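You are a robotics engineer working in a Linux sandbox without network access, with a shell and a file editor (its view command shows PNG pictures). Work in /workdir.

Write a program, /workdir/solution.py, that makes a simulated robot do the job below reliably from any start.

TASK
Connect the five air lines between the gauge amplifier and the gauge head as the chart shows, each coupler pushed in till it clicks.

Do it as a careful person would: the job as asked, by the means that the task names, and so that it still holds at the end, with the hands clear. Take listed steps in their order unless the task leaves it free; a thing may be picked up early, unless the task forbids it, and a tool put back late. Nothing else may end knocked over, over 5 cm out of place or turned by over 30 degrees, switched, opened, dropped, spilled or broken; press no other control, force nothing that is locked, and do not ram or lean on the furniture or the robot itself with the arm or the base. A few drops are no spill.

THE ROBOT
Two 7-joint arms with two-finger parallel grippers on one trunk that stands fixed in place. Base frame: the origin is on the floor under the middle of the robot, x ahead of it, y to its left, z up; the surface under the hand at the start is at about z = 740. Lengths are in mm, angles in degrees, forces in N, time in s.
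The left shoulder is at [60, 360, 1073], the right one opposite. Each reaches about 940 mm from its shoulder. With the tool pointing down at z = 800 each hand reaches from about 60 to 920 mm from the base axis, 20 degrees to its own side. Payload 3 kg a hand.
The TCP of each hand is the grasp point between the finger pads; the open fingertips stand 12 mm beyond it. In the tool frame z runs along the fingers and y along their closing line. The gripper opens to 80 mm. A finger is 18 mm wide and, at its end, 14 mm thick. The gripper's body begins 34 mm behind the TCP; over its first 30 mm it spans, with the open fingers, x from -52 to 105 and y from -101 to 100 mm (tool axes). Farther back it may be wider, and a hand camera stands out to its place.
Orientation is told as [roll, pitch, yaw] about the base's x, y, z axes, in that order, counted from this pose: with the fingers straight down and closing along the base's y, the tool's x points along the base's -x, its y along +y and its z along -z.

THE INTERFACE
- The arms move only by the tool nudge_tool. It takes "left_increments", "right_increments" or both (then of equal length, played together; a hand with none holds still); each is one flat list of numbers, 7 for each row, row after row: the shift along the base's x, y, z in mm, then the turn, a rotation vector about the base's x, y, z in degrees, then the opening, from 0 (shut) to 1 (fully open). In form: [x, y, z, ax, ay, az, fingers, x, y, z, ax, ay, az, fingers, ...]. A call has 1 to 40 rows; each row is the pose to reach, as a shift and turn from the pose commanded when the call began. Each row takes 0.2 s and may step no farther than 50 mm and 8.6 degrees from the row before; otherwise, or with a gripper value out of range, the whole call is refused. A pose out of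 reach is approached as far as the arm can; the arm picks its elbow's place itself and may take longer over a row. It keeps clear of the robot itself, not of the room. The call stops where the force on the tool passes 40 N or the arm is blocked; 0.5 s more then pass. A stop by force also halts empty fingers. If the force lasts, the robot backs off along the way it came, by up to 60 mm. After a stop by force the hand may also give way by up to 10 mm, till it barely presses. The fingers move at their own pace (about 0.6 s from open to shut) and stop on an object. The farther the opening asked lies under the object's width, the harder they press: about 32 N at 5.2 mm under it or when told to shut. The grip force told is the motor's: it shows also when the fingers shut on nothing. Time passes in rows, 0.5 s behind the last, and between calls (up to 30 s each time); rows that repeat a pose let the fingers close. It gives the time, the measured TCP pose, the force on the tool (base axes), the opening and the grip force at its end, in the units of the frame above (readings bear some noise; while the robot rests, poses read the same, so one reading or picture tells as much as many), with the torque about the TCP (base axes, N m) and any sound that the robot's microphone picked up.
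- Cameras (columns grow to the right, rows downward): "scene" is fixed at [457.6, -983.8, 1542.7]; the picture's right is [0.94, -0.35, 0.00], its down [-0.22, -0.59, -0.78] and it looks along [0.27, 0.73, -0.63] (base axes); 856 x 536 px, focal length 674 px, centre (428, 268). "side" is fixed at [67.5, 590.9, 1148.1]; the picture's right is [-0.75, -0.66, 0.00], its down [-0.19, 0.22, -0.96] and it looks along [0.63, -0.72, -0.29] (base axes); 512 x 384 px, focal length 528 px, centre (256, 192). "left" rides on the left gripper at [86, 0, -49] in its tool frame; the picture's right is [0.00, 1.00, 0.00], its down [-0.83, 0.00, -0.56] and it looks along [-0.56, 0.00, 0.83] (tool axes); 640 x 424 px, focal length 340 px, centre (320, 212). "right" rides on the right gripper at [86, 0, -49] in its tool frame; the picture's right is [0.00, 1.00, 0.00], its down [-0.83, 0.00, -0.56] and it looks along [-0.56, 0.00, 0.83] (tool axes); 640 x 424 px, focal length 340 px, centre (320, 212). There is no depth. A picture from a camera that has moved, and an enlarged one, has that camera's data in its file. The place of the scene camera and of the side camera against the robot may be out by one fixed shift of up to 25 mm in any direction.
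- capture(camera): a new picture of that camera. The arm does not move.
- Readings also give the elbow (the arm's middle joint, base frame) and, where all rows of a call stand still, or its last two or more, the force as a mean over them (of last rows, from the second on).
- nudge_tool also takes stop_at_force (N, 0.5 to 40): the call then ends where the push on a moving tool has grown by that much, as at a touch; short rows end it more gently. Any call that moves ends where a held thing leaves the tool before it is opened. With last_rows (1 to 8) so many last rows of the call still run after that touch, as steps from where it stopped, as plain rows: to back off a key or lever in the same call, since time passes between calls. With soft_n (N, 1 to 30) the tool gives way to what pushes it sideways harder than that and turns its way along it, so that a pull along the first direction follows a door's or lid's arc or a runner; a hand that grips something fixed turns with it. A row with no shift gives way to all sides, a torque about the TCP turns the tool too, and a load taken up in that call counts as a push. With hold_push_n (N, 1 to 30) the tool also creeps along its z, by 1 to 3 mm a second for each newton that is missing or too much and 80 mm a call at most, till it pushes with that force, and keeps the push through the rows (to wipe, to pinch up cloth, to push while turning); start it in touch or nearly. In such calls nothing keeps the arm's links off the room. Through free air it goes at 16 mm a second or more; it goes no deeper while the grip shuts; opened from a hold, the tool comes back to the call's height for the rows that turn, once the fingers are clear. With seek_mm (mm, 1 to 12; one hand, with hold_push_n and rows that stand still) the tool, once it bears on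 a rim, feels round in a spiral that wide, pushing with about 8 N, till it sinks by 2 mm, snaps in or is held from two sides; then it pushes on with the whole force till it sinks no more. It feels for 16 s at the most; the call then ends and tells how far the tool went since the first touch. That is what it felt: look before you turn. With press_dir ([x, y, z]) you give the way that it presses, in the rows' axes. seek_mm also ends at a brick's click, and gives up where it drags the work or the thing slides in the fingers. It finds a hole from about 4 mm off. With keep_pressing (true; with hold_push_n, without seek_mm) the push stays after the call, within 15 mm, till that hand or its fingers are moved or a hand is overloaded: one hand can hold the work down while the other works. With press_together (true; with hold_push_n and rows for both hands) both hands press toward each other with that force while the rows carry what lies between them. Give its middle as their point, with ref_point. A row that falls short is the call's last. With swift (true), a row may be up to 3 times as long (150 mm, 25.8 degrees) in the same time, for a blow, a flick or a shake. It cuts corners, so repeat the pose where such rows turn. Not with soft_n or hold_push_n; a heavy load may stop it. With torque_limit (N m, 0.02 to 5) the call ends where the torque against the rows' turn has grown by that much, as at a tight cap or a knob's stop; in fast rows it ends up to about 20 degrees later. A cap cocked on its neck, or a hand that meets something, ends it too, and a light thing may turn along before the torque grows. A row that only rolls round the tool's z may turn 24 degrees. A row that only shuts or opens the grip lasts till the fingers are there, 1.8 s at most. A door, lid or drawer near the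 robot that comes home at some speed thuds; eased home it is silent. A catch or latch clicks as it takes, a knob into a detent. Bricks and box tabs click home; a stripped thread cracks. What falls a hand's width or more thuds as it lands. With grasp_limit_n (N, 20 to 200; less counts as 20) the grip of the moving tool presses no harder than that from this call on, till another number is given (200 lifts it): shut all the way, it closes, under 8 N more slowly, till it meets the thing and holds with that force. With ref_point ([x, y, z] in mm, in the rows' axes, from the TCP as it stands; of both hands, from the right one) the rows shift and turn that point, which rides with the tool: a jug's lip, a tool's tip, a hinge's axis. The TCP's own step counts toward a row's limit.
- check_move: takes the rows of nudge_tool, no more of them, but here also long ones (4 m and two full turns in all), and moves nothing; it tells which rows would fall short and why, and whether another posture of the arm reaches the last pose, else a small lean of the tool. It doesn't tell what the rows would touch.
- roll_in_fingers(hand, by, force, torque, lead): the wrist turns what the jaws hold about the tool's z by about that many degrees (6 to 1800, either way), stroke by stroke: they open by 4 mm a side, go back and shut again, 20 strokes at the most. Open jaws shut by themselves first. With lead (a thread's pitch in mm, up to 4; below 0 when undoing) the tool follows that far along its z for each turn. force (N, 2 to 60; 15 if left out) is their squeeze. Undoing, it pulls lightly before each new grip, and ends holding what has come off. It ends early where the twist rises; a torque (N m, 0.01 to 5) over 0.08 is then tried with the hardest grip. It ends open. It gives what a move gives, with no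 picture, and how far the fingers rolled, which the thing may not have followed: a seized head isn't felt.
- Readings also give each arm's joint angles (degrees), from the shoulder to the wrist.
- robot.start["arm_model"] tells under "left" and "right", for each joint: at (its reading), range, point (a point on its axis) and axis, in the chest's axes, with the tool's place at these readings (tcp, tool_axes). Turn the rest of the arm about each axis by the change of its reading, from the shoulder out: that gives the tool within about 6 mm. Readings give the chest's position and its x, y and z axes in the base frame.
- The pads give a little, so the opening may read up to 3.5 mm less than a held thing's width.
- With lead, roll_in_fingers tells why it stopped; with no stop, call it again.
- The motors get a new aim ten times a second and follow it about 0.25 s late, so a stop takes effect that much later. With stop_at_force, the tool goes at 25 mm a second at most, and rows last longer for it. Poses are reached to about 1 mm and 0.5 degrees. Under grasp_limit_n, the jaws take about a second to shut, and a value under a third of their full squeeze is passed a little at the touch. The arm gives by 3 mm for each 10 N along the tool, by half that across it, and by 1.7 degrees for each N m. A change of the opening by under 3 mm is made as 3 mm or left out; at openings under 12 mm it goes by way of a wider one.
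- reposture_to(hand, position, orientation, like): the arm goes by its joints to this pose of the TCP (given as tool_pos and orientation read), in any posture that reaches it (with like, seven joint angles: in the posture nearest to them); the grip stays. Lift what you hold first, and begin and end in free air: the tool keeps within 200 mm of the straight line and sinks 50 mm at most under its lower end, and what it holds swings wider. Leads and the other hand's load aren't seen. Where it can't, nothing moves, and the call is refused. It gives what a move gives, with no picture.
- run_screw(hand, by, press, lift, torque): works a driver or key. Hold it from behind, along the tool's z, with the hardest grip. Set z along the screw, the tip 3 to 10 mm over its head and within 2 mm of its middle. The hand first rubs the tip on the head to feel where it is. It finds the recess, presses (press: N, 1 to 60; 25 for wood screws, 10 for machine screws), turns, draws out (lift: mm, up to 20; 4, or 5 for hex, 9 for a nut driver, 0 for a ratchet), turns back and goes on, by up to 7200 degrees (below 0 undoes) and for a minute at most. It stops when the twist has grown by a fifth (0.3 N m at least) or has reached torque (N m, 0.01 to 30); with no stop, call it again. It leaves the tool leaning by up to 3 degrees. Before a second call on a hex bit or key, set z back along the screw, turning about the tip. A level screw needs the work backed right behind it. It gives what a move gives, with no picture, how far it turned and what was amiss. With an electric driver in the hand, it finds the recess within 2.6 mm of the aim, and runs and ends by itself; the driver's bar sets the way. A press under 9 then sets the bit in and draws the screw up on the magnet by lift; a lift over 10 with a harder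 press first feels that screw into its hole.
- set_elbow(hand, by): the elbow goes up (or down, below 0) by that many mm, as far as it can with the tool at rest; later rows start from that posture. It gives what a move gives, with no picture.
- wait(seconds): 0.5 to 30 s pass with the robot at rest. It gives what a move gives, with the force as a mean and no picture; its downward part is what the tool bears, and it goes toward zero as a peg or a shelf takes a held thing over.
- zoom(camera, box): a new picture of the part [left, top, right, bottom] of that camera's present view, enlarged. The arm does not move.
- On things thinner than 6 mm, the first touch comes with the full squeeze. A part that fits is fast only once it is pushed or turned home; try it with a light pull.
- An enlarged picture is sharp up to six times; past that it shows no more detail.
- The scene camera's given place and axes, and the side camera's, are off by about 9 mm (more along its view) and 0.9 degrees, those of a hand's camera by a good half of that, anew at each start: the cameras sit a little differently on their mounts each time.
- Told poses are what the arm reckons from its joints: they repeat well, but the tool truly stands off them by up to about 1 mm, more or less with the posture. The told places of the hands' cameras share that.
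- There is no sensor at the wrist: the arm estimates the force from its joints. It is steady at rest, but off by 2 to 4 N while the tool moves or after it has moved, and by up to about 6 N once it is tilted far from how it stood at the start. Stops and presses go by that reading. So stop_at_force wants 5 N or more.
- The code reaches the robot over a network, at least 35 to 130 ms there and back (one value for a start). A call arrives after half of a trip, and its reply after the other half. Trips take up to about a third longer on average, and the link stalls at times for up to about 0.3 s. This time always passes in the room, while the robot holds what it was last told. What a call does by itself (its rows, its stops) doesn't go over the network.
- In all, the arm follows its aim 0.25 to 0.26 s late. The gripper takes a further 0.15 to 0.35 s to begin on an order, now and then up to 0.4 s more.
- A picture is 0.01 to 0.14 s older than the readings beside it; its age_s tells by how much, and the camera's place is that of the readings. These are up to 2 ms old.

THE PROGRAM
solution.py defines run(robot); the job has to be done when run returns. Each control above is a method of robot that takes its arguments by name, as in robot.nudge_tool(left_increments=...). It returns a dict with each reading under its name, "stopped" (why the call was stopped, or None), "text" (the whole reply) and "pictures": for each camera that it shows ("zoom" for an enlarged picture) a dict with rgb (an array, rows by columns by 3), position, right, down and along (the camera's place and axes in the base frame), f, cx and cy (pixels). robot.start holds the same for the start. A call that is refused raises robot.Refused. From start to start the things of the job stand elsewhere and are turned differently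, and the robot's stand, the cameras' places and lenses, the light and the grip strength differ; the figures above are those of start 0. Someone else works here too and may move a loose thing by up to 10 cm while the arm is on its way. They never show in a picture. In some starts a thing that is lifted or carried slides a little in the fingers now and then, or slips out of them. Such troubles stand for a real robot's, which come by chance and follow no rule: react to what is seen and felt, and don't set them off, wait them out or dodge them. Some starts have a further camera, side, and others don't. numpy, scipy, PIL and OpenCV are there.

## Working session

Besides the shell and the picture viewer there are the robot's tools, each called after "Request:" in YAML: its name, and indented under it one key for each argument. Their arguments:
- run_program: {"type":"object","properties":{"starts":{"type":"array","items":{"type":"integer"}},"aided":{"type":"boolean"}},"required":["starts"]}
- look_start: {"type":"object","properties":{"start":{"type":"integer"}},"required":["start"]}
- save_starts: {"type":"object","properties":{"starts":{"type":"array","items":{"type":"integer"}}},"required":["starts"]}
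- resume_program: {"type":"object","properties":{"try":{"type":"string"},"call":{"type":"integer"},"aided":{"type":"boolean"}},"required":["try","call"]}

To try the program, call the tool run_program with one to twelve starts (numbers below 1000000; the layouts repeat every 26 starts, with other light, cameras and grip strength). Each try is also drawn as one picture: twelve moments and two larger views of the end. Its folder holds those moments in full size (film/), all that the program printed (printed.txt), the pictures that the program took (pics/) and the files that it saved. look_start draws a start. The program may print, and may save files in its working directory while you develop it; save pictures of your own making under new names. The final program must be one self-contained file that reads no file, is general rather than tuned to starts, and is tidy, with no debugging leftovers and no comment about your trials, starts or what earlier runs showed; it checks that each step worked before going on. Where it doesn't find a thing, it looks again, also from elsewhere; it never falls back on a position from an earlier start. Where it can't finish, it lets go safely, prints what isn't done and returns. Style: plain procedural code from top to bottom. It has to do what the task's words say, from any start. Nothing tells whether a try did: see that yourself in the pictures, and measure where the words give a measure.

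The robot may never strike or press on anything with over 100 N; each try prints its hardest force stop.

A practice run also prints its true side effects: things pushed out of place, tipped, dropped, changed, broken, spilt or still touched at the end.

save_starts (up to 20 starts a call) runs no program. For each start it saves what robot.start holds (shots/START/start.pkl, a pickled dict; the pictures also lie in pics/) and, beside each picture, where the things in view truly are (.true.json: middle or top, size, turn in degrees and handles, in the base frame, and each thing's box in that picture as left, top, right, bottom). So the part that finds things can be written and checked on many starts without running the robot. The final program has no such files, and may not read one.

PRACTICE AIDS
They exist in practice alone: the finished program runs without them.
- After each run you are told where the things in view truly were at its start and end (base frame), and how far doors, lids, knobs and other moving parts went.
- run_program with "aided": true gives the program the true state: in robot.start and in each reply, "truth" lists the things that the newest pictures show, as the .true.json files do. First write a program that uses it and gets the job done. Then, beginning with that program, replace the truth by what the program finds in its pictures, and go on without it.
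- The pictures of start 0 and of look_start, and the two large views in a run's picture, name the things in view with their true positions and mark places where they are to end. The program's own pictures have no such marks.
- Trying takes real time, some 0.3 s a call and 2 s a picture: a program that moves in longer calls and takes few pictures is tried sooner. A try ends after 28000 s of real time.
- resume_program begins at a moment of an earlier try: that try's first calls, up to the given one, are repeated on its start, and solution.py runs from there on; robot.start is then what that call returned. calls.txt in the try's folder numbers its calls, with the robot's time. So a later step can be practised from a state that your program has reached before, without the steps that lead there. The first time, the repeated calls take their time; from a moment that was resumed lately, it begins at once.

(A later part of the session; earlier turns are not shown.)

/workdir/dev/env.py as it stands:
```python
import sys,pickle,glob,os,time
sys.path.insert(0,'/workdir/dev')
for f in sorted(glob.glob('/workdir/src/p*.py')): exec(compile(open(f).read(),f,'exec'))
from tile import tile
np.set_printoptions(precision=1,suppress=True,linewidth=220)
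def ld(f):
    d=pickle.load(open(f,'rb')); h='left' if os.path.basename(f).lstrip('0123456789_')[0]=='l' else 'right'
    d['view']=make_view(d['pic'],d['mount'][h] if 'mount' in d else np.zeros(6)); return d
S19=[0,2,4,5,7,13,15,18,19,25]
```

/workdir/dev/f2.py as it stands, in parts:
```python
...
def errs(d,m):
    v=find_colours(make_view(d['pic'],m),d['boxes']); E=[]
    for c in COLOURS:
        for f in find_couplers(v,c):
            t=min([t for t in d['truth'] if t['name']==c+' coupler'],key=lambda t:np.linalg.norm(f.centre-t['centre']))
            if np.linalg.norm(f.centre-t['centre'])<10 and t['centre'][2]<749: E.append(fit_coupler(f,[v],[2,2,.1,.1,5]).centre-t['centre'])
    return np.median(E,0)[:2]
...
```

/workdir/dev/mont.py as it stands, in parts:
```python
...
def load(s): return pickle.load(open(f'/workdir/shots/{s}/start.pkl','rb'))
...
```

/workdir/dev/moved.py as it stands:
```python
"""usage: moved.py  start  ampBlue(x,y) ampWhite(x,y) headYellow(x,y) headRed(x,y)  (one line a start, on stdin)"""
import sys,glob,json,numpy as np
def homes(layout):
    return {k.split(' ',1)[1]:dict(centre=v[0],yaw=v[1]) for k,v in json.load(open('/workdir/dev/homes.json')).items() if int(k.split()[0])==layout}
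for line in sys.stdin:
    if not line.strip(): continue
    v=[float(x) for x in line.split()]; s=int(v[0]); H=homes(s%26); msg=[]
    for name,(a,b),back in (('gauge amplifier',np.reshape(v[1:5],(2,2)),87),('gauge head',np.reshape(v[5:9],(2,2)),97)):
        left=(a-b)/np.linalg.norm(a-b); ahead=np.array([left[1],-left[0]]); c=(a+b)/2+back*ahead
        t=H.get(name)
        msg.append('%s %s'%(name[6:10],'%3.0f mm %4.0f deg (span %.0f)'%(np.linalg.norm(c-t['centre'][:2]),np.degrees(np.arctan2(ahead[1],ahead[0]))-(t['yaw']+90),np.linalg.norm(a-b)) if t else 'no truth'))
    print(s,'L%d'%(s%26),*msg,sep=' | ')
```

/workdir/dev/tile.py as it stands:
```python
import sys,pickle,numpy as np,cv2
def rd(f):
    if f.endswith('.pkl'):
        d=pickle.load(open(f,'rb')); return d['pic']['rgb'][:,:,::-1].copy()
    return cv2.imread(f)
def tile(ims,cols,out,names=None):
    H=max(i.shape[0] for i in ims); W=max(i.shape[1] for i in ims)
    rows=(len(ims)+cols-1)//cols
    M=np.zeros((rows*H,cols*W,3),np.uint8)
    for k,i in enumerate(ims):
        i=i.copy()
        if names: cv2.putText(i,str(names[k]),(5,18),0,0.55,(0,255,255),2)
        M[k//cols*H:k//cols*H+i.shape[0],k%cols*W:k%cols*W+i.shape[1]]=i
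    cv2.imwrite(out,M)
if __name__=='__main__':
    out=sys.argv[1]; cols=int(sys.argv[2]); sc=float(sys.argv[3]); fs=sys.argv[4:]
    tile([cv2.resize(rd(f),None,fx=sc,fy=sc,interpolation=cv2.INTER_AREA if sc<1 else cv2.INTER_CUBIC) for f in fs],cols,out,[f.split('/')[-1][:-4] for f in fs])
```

Request:
run_program:
  starts: [220,221,222,223,224,225,226,227,228,229,230,231]

```text
start 220: the program ran to its end; ended at 722 s after 327 calls; force stops 0; side effects: none; picture: runs/035_start220/film.png
truly, at the start (base frame, mm): blue air line middle [572.0, 88.0, 744.0]; blue coupler middle [496.0, 345.0, 747.0], turned 177.0 degrees; blue coupler middle [629.0, -169.0, 747.0], turned 167.0 degrees; red air line middle [511.0, -75.0, 743.0]; red coupler middle [493.0, 202.0, 747.0], turned -178.0 degrees; red coupler middle [528.0, -353.0, 747.0], turned -176.0 degrees; yellow air line middle [704.0, -31.0, 743.0]; yellow coupler middle [690.0, 246.0, 747.0], turned -177.0 degrees; yellow coupler middle [717.0, -309.0, 747.0], turned -177.0 degrees; green air line middle [553.0, 73.0, 743.0]; green coupler middle [573.0, 350.0, 747.0], turned 176.0 degrees; green coupler middle [530.0, -204.0, 747.0], turned 175.0 degrees; white air line middle [596.0, -82.0, 743.0]; white coupler middle [578.0, 193.0, 747.0], turned -170.0 degrees; white coupler middle [596.0, -359.0, 747.0], turned -179.0 degrees; gauge head middle [813.0, -134.0, 795.0], turned -88.0 degrees
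truly, at the end (base frame, mm): blue air line middle [628.0, 45.0, 749.0]; blue coupler middle [764.0, 218.0, 768.0], turned 89.0 degrees; blue coupler middle [717.0, -137.0, 768.0], turned -89.0 degrees; red air line middle [637.0, -26.0, 759.0]; red coupler middle [763.0, 174.0, 767.0], turned 90.0 degrees; red coupler middle [719.0, -224.0, 768.0], turned -89.0 degrees; yellow air line middle [626.0, -10.0, 753.0]; yellow coupler middle [763.0, 130.0, 768.0], turned 88.0 degrees; yellow coupler middle [714.0, -49.0, 768.0], turned -88.0 degrees; green air line middle [618.0, -17.0, 756.0]; green coupler middle [761.0, 86.0, 768.0], turned 89.0 degrees; green coupler middle [718.0, -181.0, 768.0], turned -89.0 degrees; white air line middle [603.0, -17.0, 750.0]; white coupler middle [761.0, 42.0, 768.0], turned 89.0 degrees; white coupler middle [715.0, -93.0, 768.0], turned -89.0 degrees

start 221: the program ran to its end; ended at 905 s after 402 calls; force stops 1, the hardest at 44 N; side effects: none; picture: runs/035_start221/film.png
truly, at the start (base frame, mm): blue air line middle [766.0, -21.0, 743.0]; blue coupler middle [746.0, 256.0, 747.0], turned -176.0 degrees; blue coupler middle [788.0, -299.0, 747.0], turned -174.0 degrees; red air line middle [527.0, 78.0, 743.0]; red coupler middle [543.0, 356.0, 747.0], turned 177.0 degrees; red coupler middle [512.0, -199.0, 747.0], turned 177.0 degrees; yellow air line middle [714.0, 148.0, 743.0]; yellow coupler middle [728.0, 425.0, 747.0], turned 177.0 degrees; yellow coupler middle [699.0, -130.0, 747.0], turned 177.0 degrees; green air line middle [572.0, -17.0, 743.0]; green coupler middle [589.0, 260.0, 747.0], turned 177.0 degrees; green coupler middle [556.0, -295.0, 747.0], turned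 177.0 degrees; white air line middle [612.0, 137.0, 743.0]; white coupler middle [617.0, 415.0, 747.0], turned 179.0 degrees; white coupler middle [607.0, -141.0, 747.0], turned 179.0 degrees; gauge head middle [853.0, -73.0, 797.0], turned -89.0 degrees
truly, at the end (base frame, mm): blue air line middle [655.0, 93.0, 749.0]; blue coupler middle [763.0, 277.0, 768.0], turned 93.0 degrees; blue coupler middle [781.0, -73.0, 768.0], turned -90.0 degrees; red air line middle [667.0, 36.0, 756.0]; red coupler middle [765.0, 233.0, 768.0], turned 93.0 degrees; red coupler middle [780.0, -161.0, 767.0], turned -90.0 degrees; yellow air line middle [635.0, 77.0, 750.0]; yellow coupler middle [767.0, 189.0, 768.0], turned 93.0 degrees; yellow coupler middle [780.0, 15.0, 768.0], turned -90.0 degrees; green air line middle [641.0, 13.0, 751.0]; green coupler middle [769.0, 145.0, 768.0], turned 93.0 degrees; green coupler middle [781.0, -117.0, 768.0], turned -90.0 degrees; white air line middle [634.0, 44.0, 751.0]; white coupler middle [771.0, 101.0, 768.0], turned 92.0 degrees; white coupler middle [781.0, -29.0, 768.0], turned -90.0 degrees

start 222: the program ran to its end; ended at 745 s after 331 calls; force stops 0; side effects: none; picture: runs/035_start222/film.png
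truly, at the start (base frame, mm): blue air line middle [625.0, -54.0, 743.0]; blue coupler middle [635.0, 223.0, 747.0], turned 178.0 degrees; blue coupler middle [614.0, -330.0, 747.0], turned 178.0 degrees; red air line middle [497.0, 64.0, 743.0]; red coupler middle [494.0, 342.0, 747.0], turned -179.0 degrees; red coupler middle [499.0, -214.0, 747.0], turned -180.0 degrees; yellow air line middle [619.0, 57.0, 744.0]; yellow coupler middle [588.0, 332.0, 747.0], turned -174.0 degrees; yellow coupler middle [650.0, -217.0, 747.0], turned -180.0 degrees; green air line middle [535.0, -130.0, 744.0]; green coupler middle [528.0, 146.0, 747.0], turned -180.0 degrees; green coupler middle [529.0, -405.0, 747.0], turned 179.0 degrees; white air line middle [551.0, -61.0, 743.0]; white coupler middle [590.0, 212.0, 747.0], turned 174.0 degrees; white coupler middle [515.0, -332.0, 747.0], turned -177.0 degrees; gauge head middle [818.0, -172.0, 795.0], turned -92.0 degrees
truly, at the end (base frame, mm): blue air line middle [593.0, -14.0, 750.0]; blue coupler middle [704.0, 180.0, 768.0], turned 107.0 degrees; blue coupler middle [721.0, -170.0, 768.0], turned -91.0 degrees; red air line middle [609.0, -66.0, 757.0]; red coupler middle [717.0, 138.0, 768.0], turned 107.0 degrees; red coupler middle [719.0, -258.0, 768.0], turned -91.0 degrees; yellow air line middle [621.0, 7.0, 750.0]; yellow coupler middle [730.0, 96.0, 768.0], turned 107.0 degrees; yellow coupler middle [723.0, -82.0, 768.0], turned -91.0 degrees; green air line middle [597.0, -91.0, 752.0]; green coupler middle [743.0, 54.0, 768.0], turned 107.0 degrees; green coupler middle [720.0, -214.0, 768.0], turned -91.0 degrees; white air line middle [596.0, -56.0, 753.0]; white coupler middle [755.0,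 12.0, 768.0], turned 106.0 degrees; white coupler middle [722.0, -126.0, 768.0], turned -91.0 degrees

start 223: the program ran to its end; ended at 894 s after 432 calls; force stops 0; side effects: none; picture: runs/035_start223/film.png
truly, at the start (base frame, mm): blue air line middle [622.0, 70.0, 743.0]; blue coupler middle [620.0, 348.0, 747.0], turned -180.0 degrees; blue coupler middle [636.0, -207.0, 747.0], turned -172.0 degrees; red air line middle [514.0, 70.0, 743.0]; red coupler middle [543.0, 347.0, 747.0], turned 173.0 degrees; red coupler middle [485.0, -206.0, 747.0], turned 174.0 degrees; yellow air line middle [737.0, 94.0, 743.0]; yellow coupler middle [802.0, 365.0, 747.0], turned 165.0 degrees; yellow coupler middle [675.0, -177.0, 747.0], turned 169.0 degrees; green air line middle [578.0, -72.0, 743.0]; green coupler middle [513.0, 196.0, 749.0], turned -176.0 degrees; green coupler middle [642.0, -341.0, 747.0], turned -171.0 degrees; white air line middle [597.0, -58.0, 745.0]; white coupler middle [601.0, 215.0, 747.0], turned -170.0 degrees; white coupler middle [560.0, -330.0, 747.0], turned 175.0 degrees; gauge head middle [825.0, -135.0, 795.0], turned -90.0 degrees
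truly, at the end (base frame, mm): blue air line middle [621.0, 28.0, 749.0]; blue coupler middle [749.0, 210.0, 768.0], turned 96.0 degrees; blue coupler middle [728.0, -135.0, 768.0], turned -90.0 degrees; red air line middle [632.0, -27.0, 756.0]; red coupler middle [754.0, 166.0, 768.0], turned 97.0 degrees; red coupler middle [727.0, -223.0, 767.0], turned -90.0 degrees; yellow air line middle [609.0, 16.0, 750.0]; yellow coupler middle [759.0, 122.0, 768.0], turned 97.0 degrees; yellow coupler middle [728.0, -47.0, 768.0], turned -90.0 degrees; green air line middle [612.0, -50.0, 751.0]; green coupler middle [764.0, 79.0, 768.0], turned 96.0 degrees; green coupler middle [727.0, -179.0, 768.0], turned -90.0 degrees; white air line middle [620.0, -38.0, 751.0]; white coupler middle [768.0, 35.0, 768.0], turned 96.0 degrees; white coupler middle [728.0, -91.0, 768.0], turned -89.0 degrees

start 224: the program ran to its end; ended at 816 s after 361 calls; force stops 0; side effects: none; picture: runs/035_start224/film.png
truly, at the start (base frame, mm): blue air line middle [728.0, 58.0, 744.0]; blue coupler middle [776.0, 329.0, 747.0], turned 168.0 degrees; blue coupler middle [664.0, -210.0, 748.0], turned 174.0 degrees; red air line middle [566.0, -132.0, 743.0]; red coupler middle [525.0, 143.0, 747.0], turned -172.0 degrees; red coupler middle [606.0, -407.0, 747.0], turned -172.0 degrees; yellow air line middle [684.0, 51.0, 743.0]; yellow coupler middle [654.0, 327.0, 747.0], turned -174.0 degrees; yellow coupler middle [717.0, -222.0, 747.0], turned -179.0 degrees; green air line middle [592.0, 45.0, 743.0]; green coupler middle [581.0, 323.0, 747.0], turned -178.0 degrees; green coupler middle [603.0, -233.0, 747.0], turned -178.0 degrees; white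 air line middle [665.0, -105.0, 743.0]; white coupler middle [615.0, 168.0, 747.0], turned -170.0 degrees; white coupler middle [715.0, -379.0, 747.0], turned -170.0 degrees; gauge head middle [867.0, -182.0, 795.0], turned -94.0 degrees
truly, at the end (base frame, mm): blue air line middle [715.0, 0.0, 753.0]; blue coupler middle [757.0, 151.0, 768.0], turned 117.0 degrees; blue coupler middle [770.0, -176.0, 768.0], turned -94.0 degrees; red air line middle [659.0, -92.0, 754.0]; red coupler middle [779.0, 113.0, 768.0], turned 118.0 degrees; red coupler middle [764.0, -264.0, 768.0], turned -94.0 degrees; yellow air line middle [703.0, -37.0, 752.0]; yellow coupler middle [800.0, 74.0, 768.0], turned 119.0 degrees; yellow coupler middle [775.0, -88.0, 768.0], turned -93.0 degrees; green air line middle [659.0, -89.0, 753.0]; green coupler middle [819.0, 35.0, 767.0], turned 117.0 degrees; green coupler middle [767.0, -220.0, 768.0], turned -94.0 degrees; white air line middle [669.0, -70.0, 755.0]; white coupler middle [840.0, -4.0, 768.0], turned 117.0 degrees; white coupler middle [773.0, -132.0, 768.0], turned -94.0 degrees

start 225: the program ran to its end; ended at 750 s after 344 calls; force stops 0; side effects: none; picture: runs/035_start225/film.png
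truly, at the start (base frame, mm): blue air line middle [695.0, -111.0, 743.0]; blue coupler middle [694.0, 167.0, 747.0], turned -180.0 degrees; blue coupler middle [695.0, -389.0, 747.0], turned -180.0 degrees; red air line middle [536.0, -118.0, 743.0]; red coupler middle [468.0, 152.0, 747.0], turned -166.0 degrees; red coupler middle [605.0, -387.0, 747.0], turned -166.0 degrees; yellow air line middle [708.0, 104.0, 743.0]; yellow coupler middle [708.0, 382.0, 747.0], turned 180.0 degrees; yellow coupler middle [707.0, -174.0, 747.0], turned 180.0 degrees; green air line middle [567.0, -16.0, 743.0]; green coupler middle [512.0, 257.0, 747.0], turned -168.0 degrees; green coupler middle [624.0, -288.0, 747.0], turned -167.0 degrees; white air line middle [595.0, 74.0, 743.0]; white coupler middle [599.0, 352.0, 747.0], turned 180.0 degrees; white coupler middle [568.0, -202.0, 751.0], turned 165.0 degrees; gauge head middle [817.0, -139.0, 795.0], turned -90.0 degrees
truly, at the end (base frame, mm): blue air line middle [612.0, 35.0, 750.0]; blue coupler middle [740.0, 211.0, 768.0], turned 92.0 degrees; blue coupler middle [720.0, -139.0, 768.0], turned -91.0 degrees; red air line middle [627.0, -26.0, 756.0]; red coupler middle [741.0, 167.0, 768.0], turned 92.0 degrees; red coupler middle [719.0, -226.0, 768.0], turned -91.0 degrees; yellow air line middle [589.0, 37.0, 751.0]; yellow coupler middle [742.0, 123.0, 768.0], turned 91.0 degrees; yellow coupler middle [720.0, -51.0, 768.0], turned -90.0 degrees; green air line middle [598.0, -44.0, 751.0]; green coupler middle [743.0, 79.0, 768.0], turned 91.0 degrees; green coupler middle [720.0, -183.0, 768.0], turned -90.0 degrees; white air line middle [625.0, 24.0, 754.0]; white coupler middle [744.0, 35.0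, 768.0], turned 91.0 degrees; white coupler middle [720.0, -94.0, 768.0], turned -90.0 degrees

start 226: the program ran to its end; ended at 817 s after 391 calls; force stops 1, the hardest at 40 N; side effects: none; picture: runs/035_start226/film.png
truly, at the start (base frame, mm): blue air line middle [709.0, 35.0, 744.0]; blue coupler middle [677.0, 308.0, 747.0], turned 176.0 degrees; blue coupler middle [746.0, -238.0, 747.0], turned 177.0 degrees; red air line middle [648.0, -182.0, 743.0]; red coupler middle [646.0, 96.0, 747.0], turned -180.0 degrees; red coupler middle [650.0, -460.0, 747.0], turned -180.0 degrees; yellow air line middle [716.0, -70.0, 743.0]; yellow coupler middle [702.0, 201.0, 747.0], turned -168.0 degrees; yellow coupler middle [677.0, -343.0, 747.0], turned 176.0 degrees; green air line middle [548.0, -70.0, 743.0]; green coupler middle [586.0, 206.0, 747.0], turned 172.0 degrees; green coupler middle [511.0, -345.0, 747.0], turned 172.0 degrees; white air line middle [615.0, 2.0, 743.0]; white coupler middle [622.0, 280.0, 747.0], turned 179.0 degrees; white coupler middle [609.0, -276.0, 747.0], turned 179.0 degrees; gauge head middle [848.0, -197.0, 795.0], turned -98.0 degrees
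truly, at the end (base frame, mm): blue air line middle [631.0, -27.0, 749.0]; blue coupler middle [753.0, 158.0, 768.0], turned 107.0 degrees; blue coupler middle [752.0, -183.0, 768.0], turned -98.0 degrees; red air line middle [645.0, -81.0, 751.0]; red coupler middle [766.0, 116.0, 768.0], turned 107.0 degrees; red coupler middle [740.0, -270.0, 768.0], turned -98.0 degrees; yellow air line middle [636.0, -40.0, 750.0]; yellow coupler middle [779.0, 74.0, 768.0], turned 107.0 degrees; yellow coupler middle [764.0, -96.0, 768.0], turned -98.0 degrees; green air line middle [633.0, -95.0, 755.0]; green coupler middle [792.0, 32.0, 768.0], turned 107.0 degrees; green coupler middle [746.0, -227.0, 767.0], turned -98.0 degrees; white air line middle [639.0, -66.0, 752.0]; white coupler middle [804.0, -11.0, 768.0], turned 107.0 degrees; white coupler middle [758.0, -140.0, 768.0], turned -98.0 degrees

start 227: the program ran to its end; ended at 970 s after 429 calls; force stops 0; side effects: none; picture: runs/035_start227/film.png
truly, at the start (base frame, mm): blue air line middle [655.0, -26.0, 743.0]; blue coupler middle [707.0, 247.0, 747.0], turned 171.0 degrees; blue coupler middle [606.0, -299.0, 747.0], turned 169.0 degrees; red air line middle [491.0, -114.0, 743.0]; red coupler middle [498.0, 164.0, 747.0], turned 179.0 degrees; red coupler middle [484.0, -392.0, 747.0], turned 179.0 degrees; yellow air line middle [692.0, -183.0, 743.0]; yellow coupler middle [659.0, 94.0, 748.0], turned -178.0 degrees; yellow coupler middle [725.0, -459.0, 747.0], turned -174.0 degrees; green air line middle [564.0, -212.0, 743.0]; green coupler middle [551.0, 65.0, 747.0], turned -177.0 degrees; green coupler middle [578.0, -490.0, 747.0], turned -177.0 degrees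; white air line middle [585.0, -22.0, 743.0]; white coupler middle [608.0, 255.0, 747.0], turned 175.0 degrees; white coupler middle [539.0, -295.0, 748.0], turned 159.0 degrees; gauge amplifier middle [793.0, 24.0, 820.0], turned -92.0 degrees
truly, at the end (base frame, mm): blue air line middle [593.0, -58.0, 749.0]; blue coupler middle [716.0, 109.0, 768.0], turned 89.0 degrees; blue coupler middle [710.0, -234.0, 768.0], turned -91.0 degrees; red air line middle [605.0, -125.0, 756.0]; red coupler middle [715.0, 65.0, 768.0], turned 89.0 degrees; red coupler middle [709.0, -322.0, 767.0], turned -91.0 degrees; yellow air line middle [573.0, -79.0, 751.0]; yellow coupler middle [714.0, 21.0, 768.0], turned 89.0 degrees; yellow coupler middle [711.0, -146.0, 768.0], turned -90.0 degrees; green air line middle [594.0, -110.0, 751.0]; green coupler middle [713.0, -23.0, 768.0], turned 88.0 degrees; green coupler middle [710.0, -277.0, 768.0], turned -91.0 degrees; white air line middle [595.0, -83.0, 751.0]; white coupler middle [712.0, -67.0, 768.0], turned 89.0 degrees; white coupler middle [711.0, -190.0, 768.0], turned -90.0 degrees

start 228: the program ran to its end; ended at 774 s after 341 calls; force stops 0; side effects: none; picture: runs/035_start228/film.png
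truly, at the start (base frame, mm): blue air line middle [654.0, -22.0, 743.0]; blue coupler middle [638.0, 255.0, 747.0], turned -176.0 degrees; blue coupler middle [675.0, -298.0, 747.0], turned -179.0 degrees; red air line middle [602.0, 136.0, 743.0]; red coupler middle [648.0, 410.0, 747.0], turned 170.0 degrees; red coupler middle [570.0, -141.0, 747.0], turned 177.0 degrees; yellow air line middle [660.0, 67.0, 744.0]; yellow coupler middle [666.0, 345.0, 747.0], turned 179.0 degrees; yellow coupler middle [620.0, -206.0, 747.0], turned 161.0 degrees; green air line middle [474.0, 67.0, 743.0]; green coupler middle [487.0, 345.0, 747.0], turned 177.0 degrees; green coupler middle [461.0, -210.0, 747.0], turned 177.0 degrees; white air line middle [561.0, -11.0, 743.0]; white coupler middle [588.0, 265.0, 747.0], turned 175.0 degrees; white coupler middle [535.0, -288.0, 747.0], turned 175.0 degrees; gauge head middle [786.0, -73.0, 795.0], turned -89.0 degrees
truly, at the end (base frame, mm): blue air line middle [610.0, 95.0, 749.0]; blue coupler middle [705.0, 287.0, 768.0], turned 97.0 degrees; blue coupler middle [689.0, -74.0, 768.0], turned -89.0 degrees; red air line middle [600.0, 38.0, 750.0]; red coupler middle [712.0, 243.0, 768.0], turned 98.0 degrees; red coupler middle [690.0, -162.0, 768.0], turned -90.0 degrees; yellow air line middle [643.0, 72.0, 758.0]; yellow coupler middle [718.0, 199.0, 768.0], turned 97.0 degrees; yellow coupler middle [687.0, 14.0, 768.0], turned -89.0 degrees; green air line middle [574.0, 23.0, 752.0]; green coupler middle [723.0, 156.0, 768.0], turned 98.0 degrees; green coupler middle [690.0, -118.0, 768.0], turned -89.0 degrees; white air line middle [568.0, 39.0, 750.0]; white coupler middle [729.0, 112.0, 768.0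], turned 97.0 degrees; white coupler middle [688.0, -30.0, 768.0], turned -89.0 degrees

start 229: the program ran to its end; ended at 717 s after 338 calls; force stops 0; side effects: none; picture: runs/035_start229/film.png
truly, at the start (base frame, mm): blue air line middle [634.0, 125.0, 743.0]; blue coupler middle [615.0, 403.0, 747.0], turned -176.0 degrees; blue coupler middle [654.0, -152.0, 747.0], turned -176.0 degrees; red air line middle [599.0, -35.0, 743.0]; red coupler middle [598.0, 243.0, 747.0], turned -180.0 degrees; red coupler middle [601.0, -313.0, 747.0], turned -180.0 degrees; yellow air line middle [726.0, 119.0, 743.0]; yellow coupler middle [701.0, 396.0, 747.0], turned -175.0 degrees; yellow coupler middle [750.0, -158.0, 747.0], turned -175.0 degrees; green air line middle [537.0, 60.0, 743.0]; green coupler middle [563.0, 336.0, 747.0], turned 175.0 degrees; green coupler middle [511.0, -217.0, 747.0], turned 175.0 degrees; white air line middle [697.0, 7.0, 743.0]; white coupler middle [641.0, 279.0, 747.0], turned -168.0 degrees; white coupler middle [754.0, -266.0, 747.0], turned -168.0 degrees
truly, at the end (base frame, mm): blue air line middle [661.0, 105.0, 749.0]; blue coupler middle [777.0, 282.0, 768.0], turned 87.0 degrees; blue coupler middle [770.0, -83.0, 768.0], turned -90.0 degrees; red air line middle [676.0, 36.0, 752.0]; red coupler middle [775.0, 238.0, 768.0], turned 87.0 degrees; red coupler middle [770.0, -171.0, 768.0], turned -90.0 degrees; yellow air line middle [665.0, 133.0, 750.0]; yellow coupler middle [772.0, 194.0, 768.0], turned 87.0 degrees; yellow coupler middle [769.0, 5.0, 768.0], turned -90.0 degrees; green air line middle [639.0, 20.0, 753.0]; green coupler middle [770.0, 150.0, 768.0],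 turned 87.0 degrees; green coupler middle [770.0, -127.0, 768.0], turned -90.0 degrees; white air line middle [628.0, 35.0, 750.0]; white coupler middle [767.0, 106.0, 768.0], turned 87.0 degrees; white coupler middle [770.0, -39.0, 768.0], turned -90.0 degrees

start 230: the program ran to its end; ended at 714 s after 324 calls; force stops 0; side effects: none; picture: runs/035_start230/film.png
truly, at the start (base frame, mm): blue air line middle [656.0, 76.0, 743.0]; blue coupler middle [687.0, 352.0, 747.0], turned 174.0 degrees; blue coupler middle [625.0, -200.0, 747.0], turned 174.0 degrees; red air line middle [469.0, 75.0, 743.0]; red coupler middle [471.0, 353.0, 747.0], turned 180.0 degrees; red coupler middle [468.0, -203.0, 747.0], turned 180.0 degrees; yellow air line middle [677.0, -51.0, 743.0]; yellow coupler middle [718.0, 224.0, 747.0], turned 171.0 degrees; yellow coupler middle [636.0, -326.0, 747.0], turned 171.0 degrees; green air line middle [537.0, -11.0, 743.0]; green coupler middle [528.0, 267.0, 747.0], turned -178.0 degrees; green coupler middle [547.0, -289.0, 747.0], turned -178.0 degrees; white air line middle [585.0, 67.0, 743.0]; white coupler middle [614.0, 343.0, 747.0], turned 174.0 degrees; white coupler middle [557.0, -210.0, 747.0], turned 174.0 degrees; gauge head middle [816.0, -125.0, 795.0], turned -91.0 degrees
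truly, at the end (base frame, mm): blue air line middle [620.0, 54.0, 749.0]; blue coupler middle [760.0, 215.0, 768.0], turned 92.0 degrees; blue coupler middle [719.0, -124.0, 768.0], turned -91.0 degrees; red air line middle [632.0, -17.0, 755.0]; red coupler middle [761.0, 171.0, 767.0], turned 92.0 degrees; red coupler middle [719.0, -212.0, 768.0], turned -91.0 degrees; yellow air line middle [602.0, 29.0, 750.0]; yellow coupler middle [763.0, 127.0, 768.0], turned 92.0 degrees; yellow coupler middle [720.0, -37.0, 768.0], turned -90.0 degrees; green air line middle [607.0, -38.0, 752.0]; green coupler middle [764.0, 83.0, 768.0], turned 92.0 degrees; green coupler middle [719.0, -168.0, 768.0], turned -90.0 degrees; white air line middle [604.0, 3.0, 751.0]; white coupler middle [766.0, 40.0, 768.0], turned 91.0 degrees; white coupler middle [720.0, -80.0, 768.0], turned -90.0 degrees

start 231: the program ran to its end; ended at 714 s after 322 calls; force stops 0; side effects: none; picture: runs/035_start231/film.png
truly, at the start (base frame, mm): blue air line middle [619.0, 26.0, 743.0]; blue coupler middle [633.0, 301.0, 747.0], turned 177.0 degrees; blue coupler middle [607.0, -250.0, 747.0], turned -178.0 degrees; red air line middle [614.0, -146.0, 744.0]; red coupler middle [603.0, 129.0, 747.0], turned 169.0 degrees; red coupler middle [636.0, -422.0, 747.0], turned -177.0 degrees; yellow air line middle [719.0, 77.0, 743.0]; yellow coupler middle [740.0, 352.0, 747.0], turned 179.0 degrees; yellow coupler middle [635.0, -181.0, 750.0], turned 146.0 degrees; green air line middle [530.0, -24.0, 743.0]; green coupler middle [554.0, 253.0, 747.0], turned 175.0 degrees; green coupler middle [507.0, -301.0, 747.0], turned 175.0 degrees; white air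 line middle [722.0, -167.0, 743.0]; white coupler middle [698.0, 110.0, 747.0], turned -175.0 degrees; white coupler middle [748.0, -443.0, 747.0], turned -175.0 degrees
truly, at the end (base frame, mm): blue air line middle [641.0, -17.0, 750.0]; blue coupler middle [777.0, 163.0, 768.0], turned 102.0 degrees; blue coupler middle [744.0, -176.0, 768.0], turned -89.0 degrees; red air line middle [656.0, -73.0, 750.0]; red coupler middle [786.0, 120.0, 768.0], turned 101.0 degrees; red coupler middle [745.0, -264.0, 768.0], turned -89.0 degrees; yellow air line middle [708.0, -43.0, 757.0]; yellow coupler middle [795.0, 77.0, 768.0], turned -79.0 degrees; yellow coupler middle [740.0, -88.0, 768.0], turned -88.0 degrees; green air line middle [640.0, -77.0, 751.0]; green coupler middle [804.0, 33.0, 768.0], turned 102.0 degrees; green coupler middle [744.0, -220.0, 767.0], turned -89.0 degrees; white air line middle [649.0, -56.0, 756.0]; white coupler middle [814.0, -9.0, 768.0], turned 102.0 degrees; white coupler middle [742.0, -132.0, 768.0], turned -88.0 degrees
```

```bash
cd /workdir && for r in runs/035_*; do echo -n "$(basename $r):$(wc -c < $r/printed.txt) "; done; echo; cat > dev/homes.py <<'E'
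from env import *
import json,re
H={}
for s in range(40):
    for f in glob.glob('/workdir/shots/%d/pics/*.true.json'%s):
        d=json.load(open(f)); d=d if isinstance(d,list) else next(v for v in d.values() if isinstance(v,list))
        for t in d:
            if 'gauge' in t['name']: H.setdefault('%d %s'%(s%26,t['name']),(list(t['centre']),t['yaw'],'shot'))
# start truth as told in the run replies
for k,v in {'1 gauge amplifier':([800,131],-74),'2 gauge amplifier':([836,0],-81),'4 gauge amplifier':([806,138],-86),'7 gauge head':([790,-166],-92),'8 gauge amplifier':([835,85],-74),
            '12 gauge head':([813,-134],-88),'13 gauge head':([853,-73],-89),'14 gauge head':([818,-172],-92),'15 gauge amplifier':([817,123],-80),'15 gauge head':([825,-135],-90),'16 gauge head':([867,-182],-94),
            '17 gauge head':([817,-139],-90),'18 gauge head':([848,-197],-98),'19 gauge amplifier':([793,24],-92),'20 gauge head':([786,-73],-89),'22 gauge head':([816,-125],-91),'25 gauge head':([825,-185],-90)}.items(): H.setdefault(k,(*v,'reply'))
# else the first truth of an aided run; for a box that may have been pushed by then, the program's own first measure
for r in sorted(glob.glob('/workdir/runs/0[23]*_start*'),reverse=True):
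    L=int(r.split('start')[1])%26
    need=[n for n in('gauge amplifier','gauge head') if '%d %s'%(L,n) not in H]
    fs=sorted(glob.glob(r+'/001_*.pkl'))
    if not need or not fs or not os.path.exists(r+'/log.txt'): continue
    log=open(r+'/log.txt').read()
    if 'chart' not in log: continue
    for n in need:
        key='amplifier' if 'ampl' in n else 'gauge head'
        if 'PUSHED '+key in log:
            m=re.search(r'box %s True \[\s*(\S+)\s+(\S+)\s+\S+\s*\] (\S+)'%key,log); x,y,yaw=map(float,m.groups()); b=75 if 'ampl' in n else 85
            H['%d %s'%(L,n)]=([x+b*np.cos(np.radians(yaw)),y+b*np.sin(np.radians(yaw))],yaw-90,'measured')
        else:
            for t in pickle.load(open(fs[0],'rb'))['truth'] or []:
                if t['name']==n: H['%d %s'%(L,n)]=(list(t['centre']),t['yaw'],'aided')
json.dump(H,open('/workdir/dev/homes.json','w'))
print(len(H),'of 52;',[k for k,v in H.items() if v[2]=='measured'])
E
(cd dev && python3 -c "import os" && sed -i '1i import os' homes.py && python3 homes.py)
python3 - <<'E'
s=open('/workdir/dev/moved.py').read()
i=s.index('def homes'); j=s.index('for line in')
s=s[:i]+"def homes(layout):\n    return {k.split(' ',1)[1]:dict(centre=v[0],yaw=v[1]) for k,v in json.load(open('/workdir/dev/homes.json')).items() if int(k.split()[0])==layout}\n"+s[j:]
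open('/workdir/dev/moved.py','w').write(s)
E
python3 dev/moved.py <<'E'
208 783 67 805 -108 769 -195 751 -370
209 692 192 742 23 712 -48 691 -223
210 737 72 766 -102 718 -185 695 -359
211 713 276 729 101 703 -1 715 -177
212 712 220 725 44 735 -51 712 -225
213 790 166 792 -10 728 -97 728 -273
214 726 112 751 -62 717 -144 705 -319
215 707 166 728 -9 720 -88 727 -264
216 726 144 776 -24 699 -96 693 -271
217 742 167 783 -4 780 -85 774 -260
218 759 193 762 18 749 -81 753 -257
219 741 214 744 39 726 -50 739 -226
220 764 218 761 42 714 -49 719 -224
221 763 277 771 101 780 15 780 -161
222 704 180 755 12 723 -82 719 -258
223 749 210 768 35 728 -47 727 -223
224 757 151 840 -4 775 -88 764 -264
225 740 211 744 35 720 -51 719 -226
226 753 158 804 -11 764 -96 740 -270
227 716 109 712 -67 711 -146 709 -322
228 705 287 729 112 687 14 690 -162
229 777 282 767 106 769 5 770 -171
230 760 215 766 40 720 -37 719 -212
231 777 163 814 -9 740 -88 745 -264
E
```

```text
035_start220:0 035_start221:0 035_start222:0 035_start223:0 035_start224:0 035_start225:0 035_start226:0 035_start227:0 035_start228:0 035_start229:0 035_start230:0 035_start231:0 
40 of 52; ['25 gauge amplifier']
208 | L0 | ampl  30 mm   -4 deg (span 176) | head no truth
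209 | L1 | ampl   1 mm    0 deg (span 176) | head   1 mm    0 deg (span 176)
210 | L2 | ampl   1 mm    0 deg (span 176) | head   0 mm    0 deg (span 176)
211 | L3 | ampl no truth | head   0 mm   -0 deg (span 176)
212 | L4 | ampl   1 mm    0 deg (span 176) | head  17 mm    0 deg (span 176)
213 | L5 | ampl  22 mm   -0 deg (span 176) | head   0 mm   -0 deg (span 176)
214 | L6 | ampl   1 mm    0 deg (span 176) | head no truth
215 | L7 | ampl   6 mm   10 deg (span 176) | head  31 mm    4 deg (span 176)
216 | L8 | ampl   1 mm    1 deg (span 175) | head   0 mm    0 deg (span 175)
217 | L9 | ampl   2 mm    1 deg (span 176) | head   2 mm   -2 deg (span 175)
218 | L10 | ampl   1 mm   -0 deg (span 175) | head no truth
219 | L11 | ampl   0 mm    1 deg (span 175) | head  20 mm   -1 deg (span 176)
220 | L12 | ampl no truth | head   1 mm   -0 deg (span 175)
221 | L13 | ampl no truth | head  24 mm   -1 deg (span 176)
222 | L14 | ampl   1 mm   -0 deg (span 176) | head   0 mm    1 deg (span 176)
223 | L15 | ampl  29 mm   -4 deg (span 176) | head   1 mm   -0 deg (span 176)
224 | L16 | ampl no truth | head   1 mm    0 deg (span 176)
225 | L17 | ampl no truth | head   1 mm   -0 deg (span 175)
226 | L18 | ampl   2 mm    1 deg (span 177) | head   1 mm    0 deg (span 176)
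227 | L19 | ampl   9 mm    1 deg (span 176) | head  19 mm    0 deg (span 176)
228 | L20 | ampl no truth | head   1 mm   -0 deg (span 176)
229 | L21 | ampl no truth | head   1 mm    0 deg (span 176)
230 | L22 | ampl   0 mm   -0 deg (span 175) | head   1 mm    1 deg (span 175)
231 | L23 | ampl no truth | head   2 mm    1 deg (span 176)
```

View /workdir/runs/035_start224/film.png

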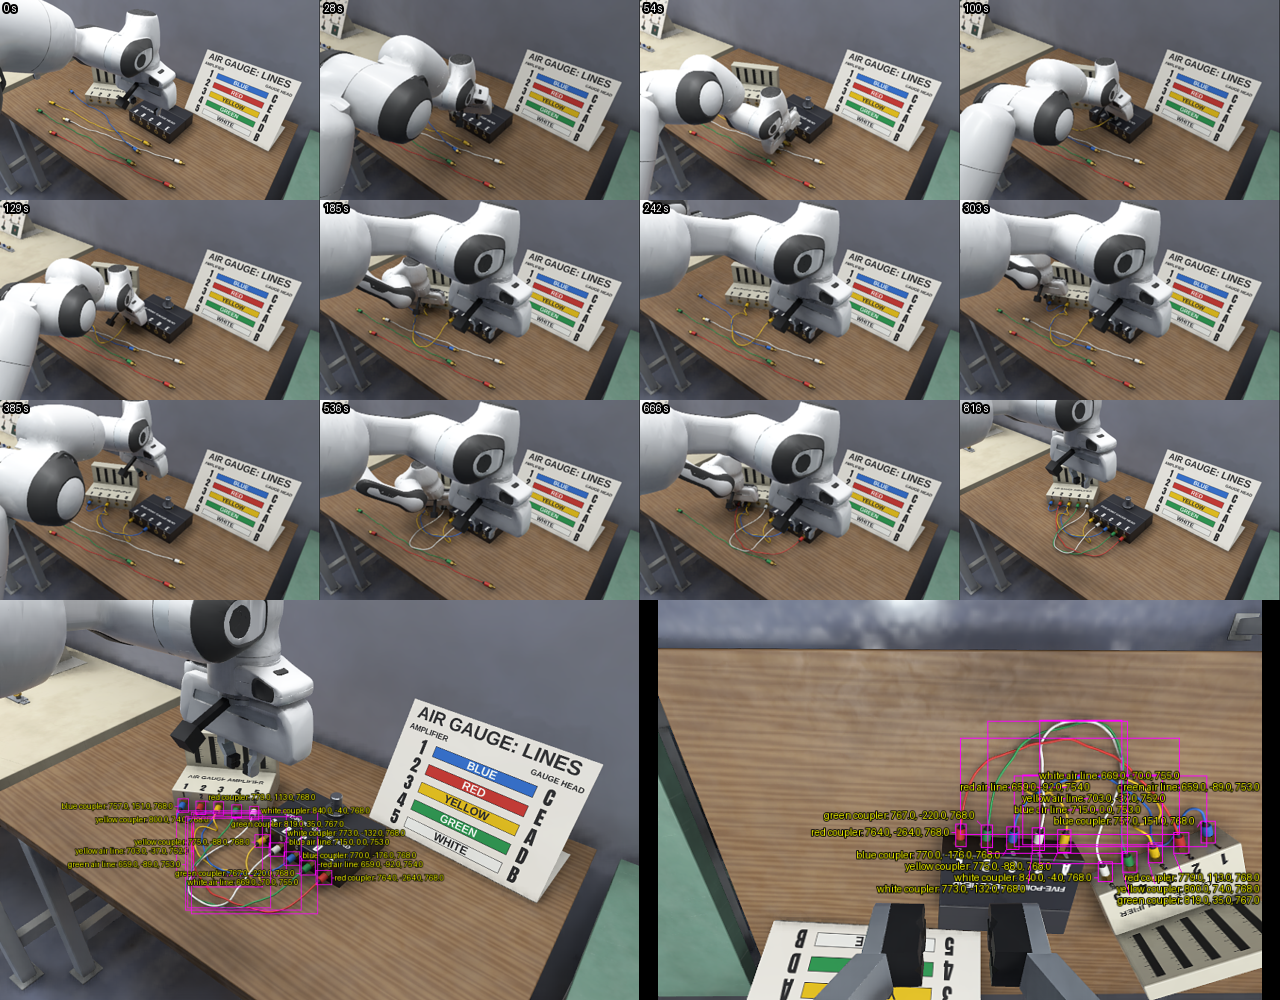

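```bash
cd /workdir && python3 - <<'E'
import json,glob,re,os,numpy as np
H=json.load(open('dev/homes.json')); errs=[]
for r in sorted(glob.glob('runs/0[23]*_start*'),reverse=True):
    if not os.path.exists(r+'/log.txt'): continue
    L=int(r.split('start')[1])%26; log=open(r+'/log.txt').read()
    if 'chart' not in log: continue
    log=log[:log.index('chart')]
    for n,key,b in(('gauge amplifier','amplifier',75),('gauge head','gauge head',85)):
        m=re.search(r'box %s True \[\s*(\S+)\s+(\S+)\s+\S+\s*\] (\S+)'%key,log)
        if not m: continue
        x,y,yaw=map(float,m.groups()); c=[x+b*np.cos(np.radians(yaw)),y+b*np.sin(np.radians(yaw))]; k='%d %s'%(L,n)
        if k not in H: H[k]=(c,yaw-90,'measured')
        elif H[k][2]!='measured': errs.append(np.linalg.norm(np.subtract(c,H[k][0][:2])))
json.dump(H,open('dev/homes.json','w')); print(len(H),'of 52; measure vs truth: median %.1f max %.1f mm over %d'%(np.median(errs),max(errs),len(errs)))
E
python3 dev/moved.py <<'E'
208 783 67 805 -108 769 -195 751 -370
211 713 276 729 101 703 -1 715 -177
214 726 112 751 -62 717 -144 705 -319
218 759 193 762 18 749 -81 753 -257
220 764 218 761 42 714 -49 719 -224
221 763 277 771 101 780 15 780 -161
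224 757 151 840 -4 775 -88 764 -264
225 740 211 744 35 720 -51 719 -226
228 705 287 729 112 687 14 690 -162
229 777 282 767 106 769 5 770 -171
231 777 163 814 -9 740 -88 745 -264
E
```

```text
51 of 52; measure vs truth: median 1.2 max 3.8 mm over 104
208 | L0 | ampl  30 mm   -4 deg (span 176) | head   2 mm    0 deg (span 176)
211 | L3 | ampl   1 mm   -1 deg (span 176) | head   0 mm   -0 deg (span 176)
214 | L6 | ampl   1 mm    0 deg (span 176) | head   1 mm    0 deg (span 175)
218 | L10 | ampl   1 mm   -0 deg (span 175) | head   1 mm   -1 deg (span 176)
220 | L12 | ampl   4 mm    2 deg (span 176) | head   1 mm   -0 deg (span 175)
221 | L13 | ampl   0 mm    0 deg (span 176) | head  24 mm   -1 deg (span 176)
224 | L16 | ampl   5 mm    4 deg (span 176) | head   1 mm    0 deg (span 176)
225 | L17 | ampl   1 mm   -0 deg (span 176) | head   1 mm   -0 deg (span 175)
228 | L20 | ampl   2 mm   -0 deg (span 177) | head   1 mm   -0 deg (span 176)
229 | L21 | ampl   1 mm    0 deg (span 176) | head   1 mm    0 deg (span 176)
231 | L23 | ampl   2 mm    0 deg (span 176) | head   2 mm    1 deg (span 176)
```

Request:
run_program:
  starts: [232,233]

```text
start 232: the program ran to its end; ended at 734 s after 335 calls; force stops 0; side effects: none; picture: runs/036_start232/film.png
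truly, at the start (base frame, mm): blue air line middle [663.0, 161.0, 743.0]; blue coupler middle [703.0, 436.0, 747.0], turned 172.0 degrees; blue coupler middle [624.0, -114.0, 747.0], turned 172.0 degrees; red air line middle [510.0, 119.0, 743.0]; red coupler middle [528.0, 396.0, 747.0], turned 176.0 degrees; red coupler middle [494.0, -159.0, 747.0], turned 176.0 degrees; yellow air line middle [697.0, 91.0, 743.0]; yellow coupler middle [716.0, 368.0, 747.0], turned 176.0 degrees; yellow coupler middle [676.0, -187.0, 747.0], turned 176.0 degrees; green air line middle [519.0, 43.0, 744.0]; green coupler middle [503.0, 320.0, 747.0], turned -176.0 degrees; green coupler middle [533.0, -234.0, 747.0], turned -177.0 degrees; white air line middle [713.0, 13.0, 743.0]; white coupler middle [735.0, 290.0, 747.0], turned 176.0 degrees; white coupler middle [693.0, -265.0, 747.0], turned 176.0 degrees; gauge head middle [810.0, -91.0, 795.0], turned -89.0 degrees
truly, at the end (base frame, mm): blue air line middle [640.0, 90.0, 748.0]; blue coupler middle [774.0, 263.0, 768.0], turned 85.0 degrees; blue coupler middle [713.0, -92.0, 768.0], turned -89.0 degrees; red air line middle [642.0, 28.0, 758.0]; red coupler middle [770.0, 219.0, 768.0], turned 85.0 degrees; red coupler middle [714.0, -180.0, 768.0], turned -89.0 degrees; yellow air line middle [618.0, 47.0, 751.0]; yellow coupler middle [765.0, 175.0, 768.0], turned 84.0 degrees; yellow coupler middle [712.0, -4.0, 768.0], turned -89.0 degrees; green air line middle [606.0, 12.0, 753.0]; green coupler middle [761.0, 131.0, 768.0], turned 85.0 degrees; green coupler middle [712.0, -136.0, 768.0], turned -89.0 degrees; white air line middle [596.0, 44.0, 751.0]; white coupler middle [757.0, 88.0, 768.0],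 turned 84.0 degrees; white coupler middle [712.0, -48.0, 768.0], turned -89.0 degrees

start 233: the program ran to its end; ended at 951 s after 452 calls; force stops 0; side effects: none; picture: runs/036_start233/film.png
truly, at the start (base frame, mm): blue air line middle [674.0, -152.0, 743.0]; blue coupler middle [698.0, 125.0, 747.0], turned 175.0 degrees; blue coupler middle [651.0, -429.0, 747.0], turned 175.0 degrees; red air line middle [467.0, -3.0, 743.0]; red coupler middle [474.0, 275.0, 747.0], turned 179.0 degrees; red coupler middle [460.0, -281.0, 747.0], turned 179.0 degrees; yellow air line middle [757.0, 22.0, 743.0]; yellow coupler middle [813.0, 294.0, 747.0], turned 169.0 degrees; yellow coupler middle [710.0, -252.0, 747.0], turned 170.0 degrees; green air line middle [548.0, 31.0, 743.0]; green coupler middle [522.0, 298.0, 747.0], turned -157.0 degrees; green coupler middle [523.0, -242.0, 747.0], turned 179.0 degrees; white air line middle [541.0, -59.0, 744.0]; white coupler middle [512.0, 216.0, 747.0], turned -174.0 degrees; white coupler middle [555.0, -335.0, 747.0], turned -175.0 degrees; gauge amplifier middle [836.0, 93.0, 822.0], turned -76.0 degrees
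truly, at the end (base frame, mm): blue air line middle [631.0, -6.0, 749.0]; blue coupler middle [763.0, 178.0, 768.0], turned 100.0 degrees; blue coupler middle [727.0, -185.0, 768.0], turned -90.0 degrees; red air line middle [648.0, -70.0, 756.0]; red coupler middle [771.0, 135.0, 768.0], turned 100.0 degrees; red coupler middle [728.0, -273.0, 767.0], turned -90.0 degrees; yellow air line middle [616.0, -14.0, 749.0]; yellow coupler middle [779.0, 91.0, 768.0], turned 100.0 degrees; yellow coupler middle [728.0, -97.0, 768.0], turned -90.0 degrees; green air line middle [629.0, -71.0, 752.0]; green coupler middle [786.0, 48.0, 768.0], turned 100.0 degrees; green coupler middle [727.0, -228.0, 768.0], turned -90.0 degrees; white air line middle [631.0, -87.0, 751.0]; white coupler middle [794.0, 5.0, 768.0], turned 100.0 degrees; white coupler middle [728.0, -141.0, 768.0], turned -89.0 degrees
```

```bash
cd /workdir && python3 dev/moved.py <<'E'
232 774 263 757 88 712 -4 714 -180
233 763 178 794 5 728 -97 728 -273
E
cat runs/03[456]_*/printed.txt | wc -c; md5sum solution.py runs/03[456]_*/solution.py | cut -d' ' -f1 | sort | uniq -c; grep -n "#" solution.py | cut -c1-130; grep -nE "^(import|from) " solution.py
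```

```text
232 | L24 | ampl no truth | head   0 mm   -0 deg (span 176)
233 | L25 | ampl  32 mm   -4 deg (span 176) | head   0 mm   -0 deg (span 176)
0
     27 bcb78e55ac29075191568471f49d22ab
31:# Each box's blocks: from and to how far behind its face, half their width, their height.
35:# How far above the table a box seems to stand if it is surely on a hose, and if it may be.
41:# The sleeves' colours as log_colours gives them, less the table's.
48:# The grips on a coupler: the part, how far from the middle and how much askew, the openings, the drawback.
53:# Pulls on a hose that shift no box and undo no coupler: for a hand that turns, and for one that doesn't.
58:# ---------------------------------------------------------------- geometry
124:# ---------------------------------------------------------------- pictures
171:# ---------------------------------------------------------------- the two boxes
313:# ---------------------------------------------------------------- the chart
387:# ---------------------------------------------------------------- couplers and hoses
388:# A coupler's own axes are: toward its tip, to its left, up. From its middle, the nipple
389:# reaches from 12 to 25, the hex from 2 to 12, the sleeve from -18 to 2, the boot from -25 to -18.
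564:# ---------------------------------------------------------------- moving and looking
700:# ---------------------------------------------------------------- getting to know the bench
841:# ---------------------------------------------------------------- taking hold
1111:# ---------------------------------------------------------------- plugging in
1307:# ---------------------------------------------------------------- the job
5:from collections import Counter
6:from contextlib import suppress
7:from functools import lru_cache
8:from itertools import product
9:from types import SimpleNamespace as Record
11:import cv2
12:import numpy as np
13:from scipy.optimize import least_squares, linear_sum_assignment
14:from scipy.spatial import cKDTree
15:from scipy.spatial.transform import Rotation
```

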